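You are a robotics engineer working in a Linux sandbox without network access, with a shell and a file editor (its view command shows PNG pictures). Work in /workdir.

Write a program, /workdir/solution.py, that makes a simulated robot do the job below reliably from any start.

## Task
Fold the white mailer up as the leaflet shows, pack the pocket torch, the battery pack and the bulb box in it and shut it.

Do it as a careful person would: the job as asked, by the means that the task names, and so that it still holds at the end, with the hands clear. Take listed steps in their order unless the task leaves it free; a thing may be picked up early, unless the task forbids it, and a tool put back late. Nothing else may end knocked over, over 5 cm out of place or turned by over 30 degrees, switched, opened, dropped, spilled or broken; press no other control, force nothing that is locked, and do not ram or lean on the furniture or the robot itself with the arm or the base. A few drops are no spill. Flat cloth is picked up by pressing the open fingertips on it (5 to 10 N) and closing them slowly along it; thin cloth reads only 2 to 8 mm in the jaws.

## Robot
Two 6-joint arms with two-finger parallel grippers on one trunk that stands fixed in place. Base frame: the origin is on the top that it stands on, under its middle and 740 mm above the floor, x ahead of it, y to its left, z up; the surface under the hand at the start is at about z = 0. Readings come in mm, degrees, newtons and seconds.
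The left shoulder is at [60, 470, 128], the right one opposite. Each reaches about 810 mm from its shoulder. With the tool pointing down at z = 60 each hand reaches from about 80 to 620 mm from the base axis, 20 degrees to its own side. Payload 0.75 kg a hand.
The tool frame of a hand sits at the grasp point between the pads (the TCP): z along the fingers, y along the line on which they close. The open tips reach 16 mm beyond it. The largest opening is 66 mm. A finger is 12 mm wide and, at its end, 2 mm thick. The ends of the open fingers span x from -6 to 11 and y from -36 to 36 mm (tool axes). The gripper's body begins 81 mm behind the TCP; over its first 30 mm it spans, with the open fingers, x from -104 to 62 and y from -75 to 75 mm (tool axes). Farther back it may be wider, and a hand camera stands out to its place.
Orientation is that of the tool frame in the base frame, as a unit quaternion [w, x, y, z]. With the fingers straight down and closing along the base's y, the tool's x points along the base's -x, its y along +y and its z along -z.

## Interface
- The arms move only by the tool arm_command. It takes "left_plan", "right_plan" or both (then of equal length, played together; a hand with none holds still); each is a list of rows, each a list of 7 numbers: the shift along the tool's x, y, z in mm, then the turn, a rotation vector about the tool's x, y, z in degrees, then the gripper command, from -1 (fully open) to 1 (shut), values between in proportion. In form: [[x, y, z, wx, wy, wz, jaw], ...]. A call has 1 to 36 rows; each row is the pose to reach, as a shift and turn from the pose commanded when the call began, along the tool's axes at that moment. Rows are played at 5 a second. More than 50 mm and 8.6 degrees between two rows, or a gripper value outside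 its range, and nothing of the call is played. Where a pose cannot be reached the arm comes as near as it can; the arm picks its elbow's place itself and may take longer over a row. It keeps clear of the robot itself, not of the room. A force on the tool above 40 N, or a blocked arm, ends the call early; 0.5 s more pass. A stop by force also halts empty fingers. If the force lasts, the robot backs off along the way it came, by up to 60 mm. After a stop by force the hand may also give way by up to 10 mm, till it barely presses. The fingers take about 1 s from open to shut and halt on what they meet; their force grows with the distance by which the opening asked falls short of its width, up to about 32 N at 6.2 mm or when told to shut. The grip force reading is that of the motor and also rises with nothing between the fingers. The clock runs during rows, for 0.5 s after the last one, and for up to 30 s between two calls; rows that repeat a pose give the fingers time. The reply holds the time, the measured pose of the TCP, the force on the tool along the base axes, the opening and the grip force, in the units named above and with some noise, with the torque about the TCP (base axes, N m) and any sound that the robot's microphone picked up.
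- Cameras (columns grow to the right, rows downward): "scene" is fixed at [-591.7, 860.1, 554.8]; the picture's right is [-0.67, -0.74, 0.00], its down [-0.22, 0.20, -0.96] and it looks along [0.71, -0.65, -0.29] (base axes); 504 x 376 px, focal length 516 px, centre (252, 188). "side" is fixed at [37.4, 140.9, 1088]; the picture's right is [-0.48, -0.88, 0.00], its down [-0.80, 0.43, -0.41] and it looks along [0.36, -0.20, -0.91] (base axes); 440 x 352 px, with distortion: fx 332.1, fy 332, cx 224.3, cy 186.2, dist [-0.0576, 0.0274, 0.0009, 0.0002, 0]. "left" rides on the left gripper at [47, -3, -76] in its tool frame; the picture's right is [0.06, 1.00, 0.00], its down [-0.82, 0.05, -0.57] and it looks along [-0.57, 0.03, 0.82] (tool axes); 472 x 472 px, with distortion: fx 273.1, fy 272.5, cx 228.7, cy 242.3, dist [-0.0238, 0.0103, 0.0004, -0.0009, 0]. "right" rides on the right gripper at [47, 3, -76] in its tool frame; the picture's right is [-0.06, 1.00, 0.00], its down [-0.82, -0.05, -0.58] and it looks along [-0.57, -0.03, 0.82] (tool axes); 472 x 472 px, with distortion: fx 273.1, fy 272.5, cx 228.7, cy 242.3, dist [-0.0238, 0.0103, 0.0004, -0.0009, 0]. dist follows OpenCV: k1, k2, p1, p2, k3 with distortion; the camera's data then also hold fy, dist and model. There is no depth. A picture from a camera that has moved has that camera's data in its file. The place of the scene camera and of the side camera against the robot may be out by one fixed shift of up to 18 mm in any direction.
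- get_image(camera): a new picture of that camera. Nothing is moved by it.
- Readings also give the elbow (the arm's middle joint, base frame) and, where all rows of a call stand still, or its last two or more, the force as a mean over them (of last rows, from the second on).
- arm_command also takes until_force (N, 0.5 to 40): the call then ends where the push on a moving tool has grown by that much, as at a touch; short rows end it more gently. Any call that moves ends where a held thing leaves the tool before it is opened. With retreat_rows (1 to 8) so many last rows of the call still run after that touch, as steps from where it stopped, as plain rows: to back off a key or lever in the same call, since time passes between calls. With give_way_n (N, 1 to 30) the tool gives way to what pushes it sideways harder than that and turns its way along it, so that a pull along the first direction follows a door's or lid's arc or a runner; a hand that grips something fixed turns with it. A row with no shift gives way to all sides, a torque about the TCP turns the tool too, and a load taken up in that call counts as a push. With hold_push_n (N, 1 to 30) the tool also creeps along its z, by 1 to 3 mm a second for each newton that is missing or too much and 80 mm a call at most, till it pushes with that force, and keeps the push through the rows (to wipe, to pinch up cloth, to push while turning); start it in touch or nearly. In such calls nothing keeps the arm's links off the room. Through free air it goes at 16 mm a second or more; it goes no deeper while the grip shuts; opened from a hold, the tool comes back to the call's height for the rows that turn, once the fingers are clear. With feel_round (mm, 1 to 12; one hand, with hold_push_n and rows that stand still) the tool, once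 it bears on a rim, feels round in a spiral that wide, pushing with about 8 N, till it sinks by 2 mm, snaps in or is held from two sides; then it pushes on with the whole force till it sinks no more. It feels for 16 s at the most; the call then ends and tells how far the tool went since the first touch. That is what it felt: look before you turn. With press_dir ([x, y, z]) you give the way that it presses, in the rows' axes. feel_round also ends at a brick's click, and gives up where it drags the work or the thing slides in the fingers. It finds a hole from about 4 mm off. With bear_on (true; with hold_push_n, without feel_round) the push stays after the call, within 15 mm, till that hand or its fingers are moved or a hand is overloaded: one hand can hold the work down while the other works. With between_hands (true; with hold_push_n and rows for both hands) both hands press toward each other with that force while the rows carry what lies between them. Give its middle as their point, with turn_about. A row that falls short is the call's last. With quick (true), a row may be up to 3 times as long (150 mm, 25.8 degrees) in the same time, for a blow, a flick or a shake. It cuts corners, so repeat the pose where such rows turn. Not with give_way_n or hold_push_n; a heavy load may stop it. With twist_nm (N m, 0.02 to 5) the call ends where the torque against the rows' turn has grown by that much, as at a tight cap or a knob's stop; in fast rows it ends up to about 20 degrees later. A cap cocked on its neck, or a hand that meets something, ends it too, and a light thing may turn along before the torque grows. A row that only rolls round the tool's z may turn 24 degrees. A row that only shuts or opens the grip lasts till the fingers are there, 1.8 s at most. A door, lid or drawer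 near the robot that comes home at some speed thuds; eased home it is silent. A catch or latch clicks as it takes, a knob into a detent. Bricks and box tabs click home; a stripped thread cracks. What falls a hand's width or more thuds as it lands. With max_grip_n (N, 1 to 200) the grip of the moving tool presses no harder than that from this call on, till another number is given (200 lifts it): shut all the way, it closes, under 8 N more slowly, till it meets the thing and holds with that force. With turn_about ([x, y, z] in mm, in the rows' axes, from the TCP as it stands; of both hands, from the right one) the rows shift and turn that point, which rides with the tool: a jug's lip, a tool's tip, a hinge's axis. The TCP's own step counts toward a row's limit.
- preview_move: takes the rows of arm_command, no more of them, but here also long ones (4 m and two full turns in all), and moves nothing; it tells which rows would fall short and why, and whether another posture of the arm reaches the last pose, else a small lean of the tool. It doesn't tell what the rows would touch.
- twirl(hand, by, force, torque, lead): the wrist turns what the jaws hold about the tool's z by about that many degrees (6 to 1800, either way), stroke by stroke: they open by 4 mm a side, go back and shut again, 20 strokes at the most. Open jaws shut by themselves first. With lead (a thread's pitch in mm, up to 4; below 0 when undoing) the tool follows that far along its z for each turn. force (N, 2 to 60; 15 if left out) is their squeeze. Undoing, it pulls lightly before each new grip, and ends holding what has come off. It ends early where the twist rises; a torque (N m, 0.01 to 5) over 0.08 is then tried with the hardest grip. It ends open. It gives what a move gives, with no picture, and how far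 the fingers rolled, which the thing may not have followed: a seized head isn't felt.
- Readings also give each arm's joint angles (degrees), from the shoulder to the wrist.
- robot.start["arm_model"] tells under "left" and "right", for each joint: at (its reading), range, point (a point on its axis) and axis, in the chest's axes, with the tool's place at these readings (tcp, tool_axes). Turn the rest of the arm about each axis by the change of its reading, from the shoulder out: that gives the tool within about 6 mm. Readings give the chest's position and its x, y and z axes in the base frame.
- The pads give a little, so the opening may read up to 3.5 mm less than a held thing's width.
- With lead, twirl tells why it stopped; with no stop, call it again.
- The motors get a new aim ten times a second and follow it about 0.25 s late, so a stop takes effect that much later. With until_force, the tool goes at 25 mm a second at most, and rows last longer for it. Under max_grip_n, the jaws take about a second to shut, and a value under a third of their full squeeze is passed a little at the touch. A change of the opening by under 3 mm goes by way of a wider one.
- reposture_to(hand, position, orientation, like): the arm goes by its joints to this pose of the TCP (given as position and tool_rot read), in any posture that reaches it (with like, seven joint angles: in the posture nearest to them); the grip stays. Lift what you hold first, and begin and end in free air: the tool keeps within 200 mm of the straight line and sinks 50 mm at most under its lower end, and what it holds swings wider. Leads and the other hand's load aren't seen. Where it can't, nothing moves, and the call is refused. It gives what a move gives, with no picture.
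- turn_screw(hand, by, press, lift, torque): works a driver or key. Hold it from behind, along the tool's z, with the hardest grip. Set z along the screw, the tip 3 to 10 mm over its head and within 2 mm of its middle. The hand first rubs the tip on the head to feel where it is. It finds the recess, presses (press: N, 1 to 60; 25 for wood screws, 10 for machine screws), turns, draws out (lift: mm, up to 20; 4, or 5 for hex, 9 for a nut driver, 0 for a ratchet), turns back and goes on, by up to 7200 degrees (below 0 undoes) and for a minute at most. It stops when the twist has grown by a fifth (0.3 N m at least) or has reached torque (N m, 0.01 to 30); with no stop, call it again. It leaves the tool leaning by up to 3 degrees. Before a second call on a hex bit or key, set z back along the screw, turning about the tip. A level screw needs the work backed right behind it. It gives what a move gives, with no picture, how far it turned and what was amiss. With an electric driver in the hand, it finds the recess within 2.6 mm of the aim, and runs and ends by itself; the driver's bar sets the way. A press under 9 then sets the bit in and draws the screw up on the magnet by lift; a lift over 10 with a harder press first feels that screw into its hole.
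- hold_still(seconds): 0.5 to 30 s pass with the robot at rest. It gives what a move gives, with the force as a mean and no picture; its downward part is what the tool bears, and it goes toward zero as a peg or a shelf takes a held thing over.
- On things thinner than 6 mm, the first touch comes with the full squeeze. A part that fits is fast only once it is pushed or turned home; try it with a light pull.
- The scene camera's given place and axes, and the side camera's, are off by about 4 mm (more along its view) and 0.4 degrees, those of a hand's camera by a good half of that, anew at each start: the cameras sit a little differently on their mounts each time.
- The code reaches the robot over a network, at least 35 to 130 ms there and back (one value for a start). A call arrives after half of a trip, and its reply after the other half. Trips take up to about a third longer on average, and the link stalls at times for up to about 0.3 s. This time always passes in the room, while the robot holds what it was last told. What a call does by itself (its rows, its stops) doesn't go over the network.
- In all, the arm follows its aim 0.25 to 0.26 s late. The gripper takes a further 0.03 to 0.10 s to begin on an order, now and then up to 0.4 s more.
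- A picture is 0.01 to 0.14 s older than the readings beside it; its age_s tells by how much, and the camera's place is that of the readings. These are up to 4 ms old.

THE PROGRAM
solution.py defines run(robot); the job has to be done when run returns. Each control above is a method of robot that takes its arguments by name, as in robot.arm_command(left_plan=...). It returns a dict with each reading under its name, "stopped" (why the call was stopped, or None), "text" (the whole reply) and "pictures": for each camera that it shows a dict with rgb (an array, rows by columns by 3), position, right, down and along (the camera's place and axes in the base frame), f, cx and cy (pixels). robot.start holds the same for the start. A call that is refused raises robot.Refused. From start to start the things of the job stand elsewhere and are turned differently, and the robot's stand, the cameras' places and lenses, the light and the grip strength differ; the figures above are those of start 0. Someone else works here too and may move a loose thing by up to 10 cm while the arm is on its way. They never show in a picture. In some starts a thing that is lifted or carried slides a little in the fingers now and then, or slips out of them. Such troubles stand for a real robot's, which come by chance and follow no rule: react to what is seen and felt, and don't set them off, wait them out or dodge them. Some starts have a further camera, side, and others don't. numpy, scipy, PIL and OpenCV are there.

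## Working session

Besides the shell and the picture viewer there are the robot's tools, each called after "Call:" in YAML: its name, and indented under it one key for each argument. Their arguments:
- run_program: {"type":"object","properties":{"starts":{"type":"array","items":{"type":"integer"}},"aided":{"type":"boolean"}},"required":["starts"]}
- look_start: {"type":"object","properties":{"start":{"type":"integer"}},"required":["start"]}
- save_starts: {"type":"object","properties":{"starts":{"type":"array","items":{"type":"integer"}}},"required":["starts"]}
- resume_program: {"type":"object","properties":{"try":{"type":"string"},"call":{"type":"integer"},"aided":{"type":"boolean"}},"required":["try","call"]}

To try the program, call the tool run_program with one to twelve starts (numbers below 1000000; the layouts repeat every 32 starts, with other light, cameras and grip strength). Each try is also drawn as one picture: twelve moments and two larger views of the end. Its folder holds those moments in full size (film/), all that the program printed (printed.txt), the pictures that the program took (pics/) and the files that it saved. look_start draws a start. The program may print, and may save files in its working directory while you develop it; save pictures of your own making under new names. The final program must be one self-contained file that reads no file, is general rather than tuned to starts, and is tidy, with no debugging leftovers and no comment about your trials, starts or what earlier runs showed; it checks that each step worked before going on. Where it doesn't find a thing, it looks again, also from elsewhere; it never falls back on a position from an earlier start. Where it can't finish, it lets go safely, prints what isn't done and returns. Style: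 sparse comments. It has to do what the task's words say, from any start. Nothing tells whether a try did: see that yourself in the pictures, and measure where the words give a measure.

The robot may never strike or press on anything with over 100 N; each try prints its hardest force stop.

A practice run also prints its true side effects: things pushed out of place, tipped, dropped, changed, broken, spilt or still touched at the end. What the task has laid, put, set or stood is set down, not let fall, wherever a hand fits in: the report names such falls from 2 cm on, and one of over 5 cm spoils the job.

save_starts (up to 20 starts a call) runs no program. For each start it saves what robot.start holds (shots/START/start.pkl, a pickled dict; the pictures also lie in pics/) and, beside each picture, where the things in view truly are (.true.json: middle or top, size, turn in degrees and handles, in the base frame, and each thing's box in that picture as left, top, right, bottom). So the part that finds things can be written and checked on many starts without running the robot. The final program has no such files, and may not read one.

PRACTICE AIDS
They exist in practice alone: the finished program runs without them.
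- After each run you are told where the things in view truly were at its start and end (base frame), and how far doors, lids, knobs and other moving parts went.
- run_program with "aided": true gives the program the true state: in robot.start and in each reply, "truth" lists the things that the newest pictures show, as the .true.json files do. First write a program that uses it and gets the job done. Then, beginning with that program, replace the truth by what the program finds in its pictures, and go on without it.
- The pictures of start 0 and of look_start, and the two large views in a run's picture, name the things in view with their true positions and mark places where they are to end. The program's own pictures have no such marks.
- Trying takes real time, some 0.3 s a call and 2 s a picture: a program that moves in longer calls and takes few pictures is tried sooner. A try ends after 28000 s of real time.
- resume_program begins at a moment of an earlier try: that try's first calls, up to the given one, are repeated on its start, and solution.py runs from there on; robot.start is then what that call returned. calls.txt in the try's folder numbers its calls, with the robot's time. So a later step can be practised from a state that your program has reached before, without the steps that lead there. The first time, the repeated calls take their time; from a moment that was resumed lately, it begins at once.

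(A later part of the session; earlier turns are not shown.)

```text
truly, at the start (base frame, mm): white mailer middle [259.0, -73.0, 2.0], turned 106.0 degrees; pocket torch middle [386.0, 130.0, 9.0], turned -5.0 degrees; white mailer inside top [256.0, -74.0, 3.0], turned 106.0 degrees; battery pack middle [318.0, -478.0, 8.0], turned 93.0 degrees; bulb box middle [514.0, -350.0, 8.0], turned -102.0 degrees; white mailer right front ear middle [309.0, 53.0, 2.0], turned to -0.0 degrees (shut 90.0, open 0.0); white mailer right outer wall middle [227.0, 42.0, 2.0], turned to -0.0 degrees (shut 90.0, open 0.0); white mailer front wall middle [340.0, -50.0, 2.0], turned to 0.0 degrees (shut 90.0, open 0.0); white mailer right wall top middle [217.0, 76.0, 2.0], turned to 0.0 degrees (shut 90.0, open 0.0); white mailer right inner wall middle [208.0, 109.0, 2.0], turned to 0.0 degrees (shut 90.0, open 0.0); white mailer right back ear middle [151.0, 8.0, 2.0], turned to 0.0 degrees (shut 90.0, open 0.0); white mailer back wall middle [178.0, -96.0, 2.0], turned to -0.0 degrees (shut 90.0, open 0.0); white mailer left front ear middle [368.0, -155.0, 2.0], turned to -0.0 degrees (shut 90.0, open 0.0); white mailer left outer wall middle [292.0, -189.0, 2.0], turned to -0.0 degrees (shut 90.0, open 0.0); white mailer right lid wing middle [72.0, -22.0, 2.0], turned to 0.0 degrees (shut 90.0, open 0.0); white mailer left back ear middle [209.0, -200.0, 2.0], turned to 0.0 degrees (shut 90.0, open 0.0)
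truly, at the end (base frame, mm): white mailer middle [281.0, -131.0, 2.0], turned 94.0 degrees; pocket torch middle [488.0, 176.0, 9.0], turned 57.0 degrees; white mailer inside top [277.0, -132.0, 3.0], turned 94.0 degrees; battery pack middle [318.0, -478.0, 8.0], turned 93.0 degrees; bulb box middle [514.0, -350.0, 8.0], turned -102.0 degrees; reflector cup middle [328.0, 360.0, 12.0], turned -90.0 degrees; white mailer left wall top middle [291.0, -259.0, 54.0], turned to 36.0 degrees (shut 90.0, open 0.0); reflector cup middle [328.0, 435.0, 12.0], turned -90.0 degrees; lens disc middle [408.0, 360.0, 9.0], turned -90.0 degrees; lamp module middle [258.0, 360.0, 8.0], turned -90.0 degrees; white mailer left inner wall middle [289.0, -230.0, 67.0], turned to 74.4 degrees (shut 90.0, open 0.0); lens disc middle [408.0, 435.0, 9.0], turned -90.0 degrees; lamp module middle [258.0, 435.0, 8.0], turned -90.0 degrees; reflector cup middle [328.0, 285.0, 12.0], turned -90.0 degrees; white mailer left lid wing middle [201.0, -235.0, 111.0], turned to 27.0 degrees (shut 90.0, open 0.0); white mailer left outer wall middle [289.0, -239.0, 26.0], turned to 51.3 degrees (shut 90.0, open 0.0)
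truly, parts that move: white mailer right front ear turns from 90 (shut) to 0 (open) degrees: -0 at the start, -39.6 to 153.3 on the way, 88 at the end; white mailer right outer wall turns from 90 (shut) to 0 (open) degrees: -0 at the start, -0.2 to 2.4 on the way, 0.6 at the end; white mailer front wall turns from 90 (shut) to 0 (open) degrees: 0 at the start, 0 to 149.7 on the way, 86.9 at the end; white mailer right wall top turns from 90 (shut) to 0 (open) degrees: 0 at the start, -0.6 to 0 on the way, -0.2 at the end; white mailer right inner wall turns from 90 (shut) to 0 (open) degrees: 0 at the start, 0 to 0.6 on the way, 0.2 at the end; white mailer right back ear turns from 90 (shut) to 0 (open) degrees: 0 at the start, -18.9 to 141.5 on the way, 80.9 at the end; white mailer back wall turns from 90 (shut) to 0 (open) degrees: -0 at the start, -0 to 144.6 on the way, 67.1 at the end; white mailer left front ear turns from 90 (shut) to 0 (open) degrees: -0 at the start, -39.6 to 157.5 on the way, 90 at the end
At the right wall: the tabs of a side wall do not click home
At the right wall: the tabs of a side wall do not click home
At the right wall: the tabs of a side wall do not click home
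At the right wall: the tabs of a side wall do not click home
At the right wall: the tabs of a side wall do not click home
Not done: the right wall, the left wall, packing, the left wing, the tuck flap, the right wing, the lid, shutting

start 630: the program ran to its end; ended at 1177 s after 689 calls; force stops 0; side effects: none; picture: runs/090_start630/film.png
truly, at the start (base frame, mm): white mailer middle [209.0, -131.0, 2.0], turned -94.0 degrees; pocket torch middle [409.0, 81.0, 9.0], turned 174.0 degrees; white mailer inside top [213.0, -131.0, 3.0], turned -94.0 degrees; battery pack middle [303.0, -429.0, 8.0], turned 161.0 degrees; bulb box middle [582.0, -428.0, 8.0], turned 178.0 degrees; white mailer left back ear middle [298.0, -29.0, 2.0], turned to 0.0 degrees (shut 90.0, open 0.0); white mailer left outer wall middle [217.0, -11.0, 2.0], turned to -0.0 degrees (shut 90.0, open 0.0); white mailer left wall top middle [219.0, 24.0, 2.0], turned to 0.0 degrees (shut 90.0, open 0.0); white mailer left inner wall middle [221.0, 58.0, 2.0], turned to 0.0 degrees (shut 90.0, open 0.0); white mailer left lid wing middle [381.0, -42.0, 2.0], turned to 0.0 degrees (shut 90.0, open 0.0); white mailer back wall middle [293.0, -136.0, 2.0], turned to -0.0 degrees (shut 90.0, open 0.0); white mailer left front ear middle [133.0, -18.0, 2.0], turned to -0.0 degrees (shut 90.0, open 0.0); white mailer lid middle [375.0, -142.0, 2.0], turned to -0.0 degrees (shut 90.0, open 0.0); white mailer right back ear middle [284.0, -244.0, 2.0], turned to 0.0 degrees (shut 90.0, open 0.0); white mailer right inner wall middle [196.0, -320.0, 2.0], turned to 0.0 degrees (shut 90.0, open 0.0); white mailer right wall top middle [199.0, -285.0, 2.0], turned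 to 0.0 degrees (shut 90.0, open 0.0)
truly, at the end (base frame, mm): white mailer middle [287.0, 52.0, 2.0], turned 84.0 degrees; pocket torch middle [261.0, 71.0, 12.0], turned 85.0 degrees; white mailer inside top [283.0, 53.0, 3.0], turned 84.0 degrees; battery pack middle [306.0, 76.0, 11.0], turned 83.0 degrees; bulb box middle [294.0, 12.0, 11.0], turned 174.0 degrees; reflector cup middle [328.0, 435.0, 12.0], turned -90.0 degrees; lens disc middle [408.0, 360.0, 9.0], turned -90.0 degrees; lens disc middle [408.0, 435.0, 9.0], turned -90.0 degrees; reflector cup middle [328.0, 285.0, 12.0], turned -90.0 degrees; alloy thumb nut middle [483.0, 380.0, 9.0], turned 90.0 degrees; lamp module middle [258.0, 285.0, 8.0], turned -90.0 degrees; driver block middle [503.0, 440.0, 13.0], turned -90.0 degrees; switch cap middle [488.0, 285.0, 8.0], turned -90.0 degrees; alloy thumb nut middle [533.0, 335.0, 9.0], turned 90.0 degrees; white mailer right wall top middle [296.0, 137.0, 65.0], turned to 80.6 degrees (shut 90.0, open 0.0); white mailer right outer wall middle [296.0, 140.0, 33.0], turned to 89.6 degrees (shut 90.0, open 0.0)
truly, parts that move: white mailer left back ear turns from 90 (shut) to 0 (open) degrees: 0 at the start, -20.5 to 146.9 on the way, 89.5 at the end; white mailer left outer wall turns from 90 (shut) to 0 (open) degrees: -0 at the start, -0.1 to 90.4 on the way, 89.6 at the end; white mailer left wall top turns from 90 (shut) to 0 (open) degrees: 0 at the start, -0.3 to 95.4 on the way, 81.1 at the end; white mailer left inner wall turns from 90 (shut) to 0 (open) degrees: 0 at the start, 0 to 110 on the way, 98.2 at the end; white mailer left lid wing turns from 90 (shut) to 0 (open) degrees: 0 at the start, -0.6 to 163.2 on the way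, 95.4 at the end; white mailer back wall turns from 90 (shut) to 0 (open) degrees: -0 at the start, -0 to 145.2 on the way, 91.2 at the end; white mailer left front ear turns from 90 (shut) to 0 (open) degrees: -0 at the start, -43.9 to 158 on the way, 89.5 at the end; white mailer lid turns from 90 (shut) to 0 (open) degrees: -0 at the start, -10 to 91.4 on the way, 91.4 at the end
The mailer is folded, packed and shut.

start 633: the program ran to its end; ended at 1243 s after 732 calls; force stops 0; side effects: none; picture: runs/090_start633/film.png
truly, at the start (base frame, mm): white mailer middle [177.0, -226.0, 2.0], turned -64.0 degrees; pocket torch middle [350.0, 54.0, 9.0], turned 78.0 degrees; white mailer inside top [180.0, -225.0, 3.0], turned -64.0 degrees; battery pack middle [272.0, -500.0, 8.0], turned 88.0 degrees; bulb box middle [352.0, -514.0, 8.0], turned 7.0 degrees; lens disc middle [408.0, 435.0, 9.0], turned -90.0 degrees; reflector cup middle [328.0, 435.0, 12.0], turned -90.0 degrees; white mailer right back ear middle [299.0, -287.0, 2.0], turned to 0.0 degrees (shut 90.0, open 0.0); driver block middle [503.0, 440.0, 13.0], turned -90.0 degrees; white mailer right wall top middle [245.0, -365.0, 2.0], turned to 0.0 degrees (shut 90.0, open 0.0); lens disc middle [408.0, 360.0, 9.0], turned -90.0 degrees; white mailer right inner wall middle [260.0, -396.0, 2.0], turned to 0.0 degrees (shut 90.0, open 0.0); white mailer right outer wall middle [230.0, -334.0, 2.0], turned to -0.0 degrees (shut 90.0, open 0.0); alloy thumb nut middle [483.0, 380.0, 9.0], turned 90.0 degrees; reflector cup middle [328.0, 360.0, 12.0], turned -90.0 degrees; white mailer right lid wing middle [370.0, -243.0, 2.0], turned to 0.0 degrees (shut 90.0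, open 0.0)
truly, at the end (base frame, mm): white mailer middle [250.0, 47.0, 2.0], turned 76.0 degrees; pocket torch middle [232.0, 66.0, 12.0], turned 76.0 degrees; white mailer inside top [246.0, 48.0, 3.0], turned 76.0 degrees; battery pack middle [280.0, 65.0, 11.0], turned 73.0 degrees; bulb box middle [259.0, 0.0, 11.0], turned -16.0 degrees; reflector cup middle [328.0, 360.0, 12.0], turned -90.0 degrees; reflector cup middle [328.0, 435.0, 12.0], turned -90.0 degrees; lens disc middle [408.0, 360.0, 9.0], turned -90.0 degrees; lens disc middle [408.0, 435.0, 9.0], turned -90.0 degrees; reflector cup middle [328.0, 285.0, 12.0], turned -90.0 degrees; lamp module middle [258.0, 360.0, 8.0], turned -90.0 degrees; lens disc middle [408.0, 285.0, 9.0], turned -90.0 degrees; lamp module middle [258.0, 435.0, 8.0], turned -90.0 degrees; alloy thumb nut middle [483.0, 380.0, 9.0], turned 90.0 degrees; lamp module middle [258.0, 285.0, 8.0], turned -90.0 degrees; driver block middle [503.0, 440.0, 13.0], turned -90.0 degrees
truly, parts that move: white mailer right back ear turns from 90 (shut) to 0 (open) degrees: 0 at the start, -19.2 to 141.6 on the way, 89.5 at the end; white mailer right wall top turns from 90 (shut) to 0 (open) degrees: 0 at the start, -0.4 to 97.8 on the way, 81.5 at the end; white mailer right inner wall turns from 90 (shut) to 0 (open) degrees: 0 at the start, 0 to 99.2 on the way, 97.8 at the end; white mailer right outer wall turns from 90 (shut) to 0 (open) degrees: -0 at the start, -0.1 to 90.4 on the way, 89.6 at the end; white mailer right lid wing turns from 90 (shut) to 0 (open) degrees: 0 at the start, 0 to 165.8 on the way, 95.7 at the end; white mailer back wall turns from 90 (shut) to 0 (open) degrees: -0 at the start, -0.1 to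 144.7 on the way, 91.2 at the end; white mailer front wall turns from 90 (shut) to 0 (open) degrees: 0 at the start, 0 to 149.9 on the way, 89.1 at the end; white mailer left back ear turns from 90 (shut) to 0 (open) degrees: 0 at the start, -19.2 to 151.3 on the way, 89.5 at the end
At shutting: the tuck flap has landed on the front wall
At shutting: the tuck flap has landed on the front wall
The mailer is folded, packed and shut.

start 634: the program ran to its end; ended at 1100 s after 646 calls; force stops 0; side effects: none; picture: runs/090_start634/film.png
truly, at the start (base frame, mm): white mailer middle [319.0, -171.0, 2.0], turned -83.0 degrees; pocket torch middle [246.0, 139.0, 9.0], turned -173.0 degrees; white mailer inside top [323.0, -170.0, 3.0], turned -83.0 degrees; battery pack middle [437.0, -363.0, 8.0], turned -59.0 degrees; bulb box middle [536.0, -498.0, 8.0], turned -103.0 degrees; white mailer left inner wall middle [297.0, 17.0, 2.0], turned to 0.0 degrees (shut 90.0, open 0.0); white mailer left wall top middle [301.0, -17.0, 2.0], turned to 0.0 degrees (shut 90.0, open 0.0); white mailer left outer wall middle [305.0, -52.0, 2.0], turned to -0.0 degrees (shut 90.0, open 0.0); white mailer left front ear middle [224.0, -73.0, 2.0], turned to -0.0 degrees (shut 90.0, open 0.0); white mailer left back ear middle [388.0, -54.0, 2.0], turned to 0.0 degrees (shut 90.0, open 0.0); white mailer front wall middle [235.0, -181.0, 2.0], turned to 0.0 degrees (shut 90.0, open 0.0); white mailer left lid wing middle [472.0, -52.0, 2.0], turned to 0.0 degrees (shut 90.0, open 0.0); white mailer back wall middle [402.0, -161.0, 2.0], turned to -0.0 degrees (shut 90.0, open 0.0); white mailer right inner wall middle [340.0, -359.0, 2.0],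 turned to 0.0 degrees (shut 90.0, open 0.0); white mailer right wall top middle [337.0, -325.0, 2.0], turned to 0.0 degrees (shut 90.0, open 0.0); white mailer lid middle [484.0, -152.0, 2.0], turned to -0.0 degrees (shut 90.0, open 0.0)
truly, at the end (base frame, mm): white mailer middle [309.0, 49.0, 2.0], turned 88.0 degrees; pocket torch middle [283.0, 58.0, 12.0], turned -91.0 degrees; battery pack middle [327.0, 72.0, 11.0], turned -91.0 degrees; bulb box middle [324.0, 7.0, 11.0], turned 178.0 degrees; reflector cup middle [328.0, 360.0, 12.0], turned -90.0 degrees; reflector cup middle [328.0, 435.0, 12.0], turned -90.0 degrees; lens disc middle [408.0, 360.0, 9.0], turned -90.0 degrees; lens disc middle [408.0, 435.0, 9.0], turned -90.0 degrees; reflector cup middle [328.0, 285.0, 12.0], turned -90.0 degrees; lamp module middle [258.0, 360.0, 8.0], turned -90.0 degrees; lamp module middle [258.0, 435.0, 8.0], turned -90.0 degrees; lens disc middle [408.0, 285.0, 9.0], turned -90.0 degrees; lamp module middle [258.0, 285.0, 8.0], turned -90.0 degrees; alloy thumb nut middle [483.0, 380.0, 9.0], turned 90.0 degrees; driver block middle [503.0, 440.0, 13.0], turned -90.0 degrees; switch cap middle [488.0, 285.0, 8.0], turned -90.0 degrees
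truly, parts that move: white mailer left inner wall turns from 90 (shut) to 0 (open) degrees: 0 at the start, 0 to 98.3 on the way, 96.6 at the end; white mailer left wall top turns from 90 (shut) to 0 (open) degrees: 0 at the start, -0.5 to 97.4 on the way, 82.7 at the end; white mailer left outer wall turns from 90 (shut) to 0 (open) degrees: -0 at the start, -0.1 to 90.4 on the way, 89.6 at the end; white mailer left front ear turns from 90 (shut) to 0 (open) degrees: -0 at the start, -36.7 to 156.4 on the way, 89.5 at the end; white mailer left back ear turns from 90 (shut) to 0 (open) degrees: 0 at the start, -18.3 to 151 on the way, 89.5 at the end; white mailer front wall turns from 90 (shut) to 0 (open) degrees: 0 at the start, 0 to 149 on the way, 89.1 at the end; white mailer left lid wing turns from 90 (shut) to 0 (open) degrees: 0 at the start, 0 to 160.9 on the way, 95.7 at the end; white mailer back wall turns from 90 (shut) to 0 (open) degrees: -0 at the start, -0.1 to 144.4 on the way, 91.2 at the end
The mailer is folded, packed and shut.

start 636: the program ran to its end; ended at 1136 s after 685 calls; force stops 0; side effects: none; picture: runs/090_start636/film.png
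truly, at the start (base frame, mm): white mailer middle [305.0, -141.0, 2.0], turned 84.0 degrees; pocket torch middle [304.0, 148.0, 9.0], turned -122.0 degrees; white mailer inside top [301.0, -141.0, 3.0], turned 84.0 degrees; battery pack middle [341.0, -513.0, 8.0], turned -179.0 degrees; bulb box middle [391.0, -394.0, 8.0], turned 62.0 degrees; lens disc middle [408.0, 435.0, 9.0], turned -90.0 degrees; reflector cup middle [328.0, 435.0, 12.0], turned -90.0 degrees; driver block middle [503.0, 440.0, 13.0], turned -90.0 degrees; lens disc middle [408.0, 360.0, 9.0], turned -90.0 degrees; alloy thumb nut middle [483.0, 380.0, 9.0], turned 90.0 degrees; reflector cup middle [328.0, 360.0, 12.0], turned -90.0 degrees; lamp module middle [258.0, 435.0, 8.0], turned -90.0 degrees; lamp module middle [258.0, 360.0, 8.0], turned -90.0 degrees; lens disc middle [408.0, 285.0, 9.0], turned -90.0 degrees; alloy thumb nut middle [533.0, 335.0, 9.0], turned 90.0 degrees; reflector cup middle [328.0, 285.0, 12.0], turned -90.0 degrees
truly, at the end (base frame, mm): white mailer middle [301.0, 53.0, 2.0], turned 89.0 degrees; pocket torch middle [276.0, 66.0, 12.0], turned -88.0 degrees; white mailer inside top [297.0, 53.0, 3.0], turned 89.0 degrees; battery pack middle [319.0, 79.0, 11.0], turned 85.0 degrees; bulb box middle [313.0, 13.0, 11.0], turned -1.0 degrees; reflector cup middle [328.0, 360.0, 12.0], turned -90.0 degrees; reflector cup middle [328.0, 435.0, 12.0], turned -90.0 degrees; lens disc middle [408.0, 360.0, 9.0], turned -90.0 degrees; lens disc middle [408.0, 435.0, 9.0], turned -90.0 degrees; lamp module middle [258.0, 360.0, 8.0], turned -90.0 degrees; reflector cup middle [328.0, 285.0, 12.0], turned -90.0 degrees; lamp module middle [258.0, 435.0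, 8.0], turned -90.0 degrees; lens disc middle [408.0, 285.0, 9.0], turned -90.0 degrees; lamp module middle [258.0, 285.0, 8.0], turned -90.0 degrees; alloy thumb nut middle [483.0, 380.0, 9.0], turned 90.0 degrees; driver block middle [503.0, 440.0, 13.0], turned -90.0 degrees
truly, parts that move: white mailer left back ear turns from 90 (shut) to 0 (open) degrees: 0 at the start, -19.1 to 151.8 on the way, 89.5 at the end; white mailer back wall turns from 90 (shut) to 0 (open) degrees: -0 at the start, -0 to 144.7 on the way, 91.2 at the end; white mailer left lid wing turns from 90 (shut) to 0 (open) degrees: 0 at the start, -1.8 to 165.4 on the way, 96.1 at the end; white mailer left outer wall turns from 90 (shut) to 0 (open) degrees: -0 at the start, -0.1 to 90.4 on the way, 89.6 at the end; white mailer lid turns from 90 (shut) to 0 (open) degrees: -0 at the start, -6.9 to 91.4 on the way, 91.4 at the end; white mailer left wall top turns from 90 (shut) to 0 (open) degrees: 0 at the start, -0.7 to 98 on the way, 81.1 at the end; white mailer left inner wall turns from 90 (shut) to 0 (open) degrees: 0 at the start, 0 to 110.9 on the way, 98.2 at the end; white mailer right back ear turns from 90 (shut) to 0 (open) degrees: 0 at the start, -19.1 to 147.5 on the way, 89.5 at the end
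The mailer is folded, packed and shut.

start 665: the program ran to its end; ended at 1143 s after 667 calls; force stops 0; side effects: none; picture: runs/090_start665/film.png
truly, at the start (base frame, mm): white mailer middle [177.0, -226.0, 2.0], turned -64.0 degrees; pocket torch middle [350.0, 54.0, 9.0], turned 78.0 degrees; white mailer inside top [180.0, -225.0, 3.0], turned -64.0 degrees; battery pack middle [272.0, -500.0, 8.0], turned 88.0 degrees; bulb box middle [352.0, -514.0, 8.0], turned 7.0 degrees; lens disc middle [408.0, 435.0, 9.0], turned -90.0 degrees; reflector cup middle [328.0, 435.0, 12.0], turned -90.0 degrees; driver block middle [503.0, 440.0, 13.0], turned -90.0 degrees; lens disc middle [408.0, 360.0, 9.0], turned -90.0 degrees; alloy thumb nut middle [483.0, 380.0, 9.0], turned 90.0 degrees; reflector cup middle [328.0, 360.0, 12.0], turned -90.0 degrees; lamp module middle [258.0, 435.0, 8.0], turned -90.0 degrees; lamp module middle [258.0, 360.0, 8.0], turned -90.0 degrees; lens disc middle [408.0, 285.0, 9.0], turned -90.0 degrees; alloy thumb nut middle [533.0, 335.0, 9.0], turned 90.0 degrees; reflector cup middle [328.0, 285.0, 12.0], turned -90.0 degrees
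truly, at the end (base frame, mm): white mailer middle [318.0, 46.0, 2.0], turned 89.0 degrees; pocket torch middle [293.0, 55.0, 12.0], turned 89.0 degrees; white mailer inside top [314.0, 46.0, 3.0], turned 89.0 degrees; battery pack middle [337.0, 68.0, 11.0], turned 86.0 degrees; bulb box middle [331.0, 3.0, 11.0], turned -2.0 degrees; reflector cup middle [328.0, 360.0, 12.0], turned -90.0 degrees; reflector cup middle [328.0, 435.0, 12.0], turned -90.0 degrees; lens disc middle [408.0, 360.0, 9.0], turned -90.0 degrees; lens disc middle [408.0, 435.0, 9.0], turned -90.0 degrees; reflector cup middle [328.0, 285.0, 12.0], turned -90.0 degrees; lamp module middle [258.0, 360.0, 8.0], turned -90.0 degrees; lens disc middle [408.0, 285.0, 9.0], turned -90.0 degrees; lamp module middle [258.0, 435.0, 8.0], turned -90.0 degrees; alloy thumb nut middle [483.0, 380.0, 9.0], turned 90.0 degrees; lamp module middle [258.0, 285.0, 8.0], turned -90.0 degrees; driver block middle [503.0, 440.0, 13.0], turned -90.0 degrees
truly, parts that move: white mailer back wall turns from 90 (shut) to 0 (open) degrees: -0 at the start, -0 to 145.9 on the way, 91.2 at the end; white mailer front wall turns from 90 (shut) to 0 (open) degrees: 0 at the start, 0 to 147.5 on the way, 89.1 at the end; white mailer right back ear turns from 90 (shut) to 0 (open) degrees: 0 at the start, -22.3 to 142.8 on the way, 89.5 at the end; white mailer left back ear turns from 90 (shut) to 0 (open) degrees: 0 at the start, -22.3 to 151.4 on the way, 89.5 at the end; white mailer right outer wall turns from 90 (shut) to 0 (open) degrees: -0 at the start, -0.1 to 90.4 on the way, 89.6 at the end; white mailer left outer wall turns from 90 (shut) to 0 (open) degrees: -0 at the start, -0.1 to 90.4 on the way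, 89.6 at the end; white mailer lid turns from 90 (shut) to 0 (open) degrees: -0 at the start, -10.9 to 91.4 on the way, 91.4 at the end; white mailer left wall top turns from 90 (shut) to 0 (open) degrees: 0 at the start, -0.9 to 98.1 on the way, 82.6 at the end
The mailer is folded, packed and shut.
```

```bash
cd /workdir; diff bak/src_089/g_job.py bak/src_090/g_job.py; diff -rq bak/src_089 bak/src_090; diff -rq src bak/src_090; ls runs | tail -14
```

```text
371a372,380
>     def check_lid(self, arm):
>         """The tuck flap has to be in and the lid down: one that stands ajar hides the front wall's cut edge."""
>         steep, slant = (self.survey(arm, {'lid': (5, 30, 55)}, (tilt,)) for tilt in (20, 42))
>         need(self.bent('lid') > 72 and min(steep.stray, slant.stray) < .08, 'the lid does not stay shut')
>         edge = apply(self.M, grid(range(-70, 71, 4), range(-58, -46)) + 64 * EZ)
>         self.note(f'view edge {slant.view.under(slant.view.maps[2] * (slant.view.robot == 0), edge).max(1).mean():.2f}')
>         shown = slant.view.under(slant.view.maps[2] * (slant.view.robot == 0), edge)
>         need(shown.max(1).mean() > .16, 'the lid stands ajar')
> 
382c391,392
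<             steps = [(0, 80), (0, 100), (20, 114), *[(lid, 126) for lid in (26, 28, 40, 50, 58, 64, 69)]]
---
>             steps = [(0, 80), (0, 100), (20, 114)]
>             steps += [(lid, 122 + 3 * self.failures) for lid in (26, 28, 40, 50, 58, 64, 69)]
399a410
>             need(to_come not in (5, 6) or short[2] > -8, 'the tuck flap has landed on the front wall')
401c412
<             lag[:2] *= np.interp(short @ (self.M @ track[i][1])[:3, 0], (-5, 2), (1, 0)) if to_come > 4 else 1
---
>             lag[:2] *= np.interp(short @ (self.M @ track[i][1])[:3, 0], (-6, 1), (1, 0)) if to_come > 4 else 1
413,414c424,425
<         tucked_in = any(self.survey(arm, {'lid': (5, 30, 55)}, (tilt,)).stray < .08 for tilt in (42, 20))
<         need(above < 8 and self.bent('lid') > 72 and tucked_in, 'the lid does not stay shut')
---
>         self.check_lid(arm)
>         need(above < 8, 'the lid does not go down')
Files bak/src_089/g_job.py and bak/src_090/g_job.py differ
089_start604
089_start607
090_start608
090_start611
090_start615
090_start617
090_start619
090_start621
090_start626
090_start630
090_start633
090_start634
090_start636
090_start665
```

```bash
cd /workdir; cat runs/090_start626/printed.txt | tail -40; echo; cat runs/090_start608/printed.txt | tail -30
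```

```text
At the right wall: the tabs of a side wall do not click home
At the right wall: the tabs of a side wall do not click home
At the right wall: the tabs of a side wall do not click home
At the right wall: the tabs of a side wall do not click home
At the right wall: the tabs of a side wall do not click home
Not done: the right wall, the left wall, packing, the left wing, the tuck flap, the right wing, the lid, shutting

At shutting: the lid does not stay shut
At shutting: the lid does not stay shut
At shutting: the tuck flap has landed on the front wall
At shutting: the lid does not stay shut
At shutting: the lid does not stay shut
Not done: shutting
```

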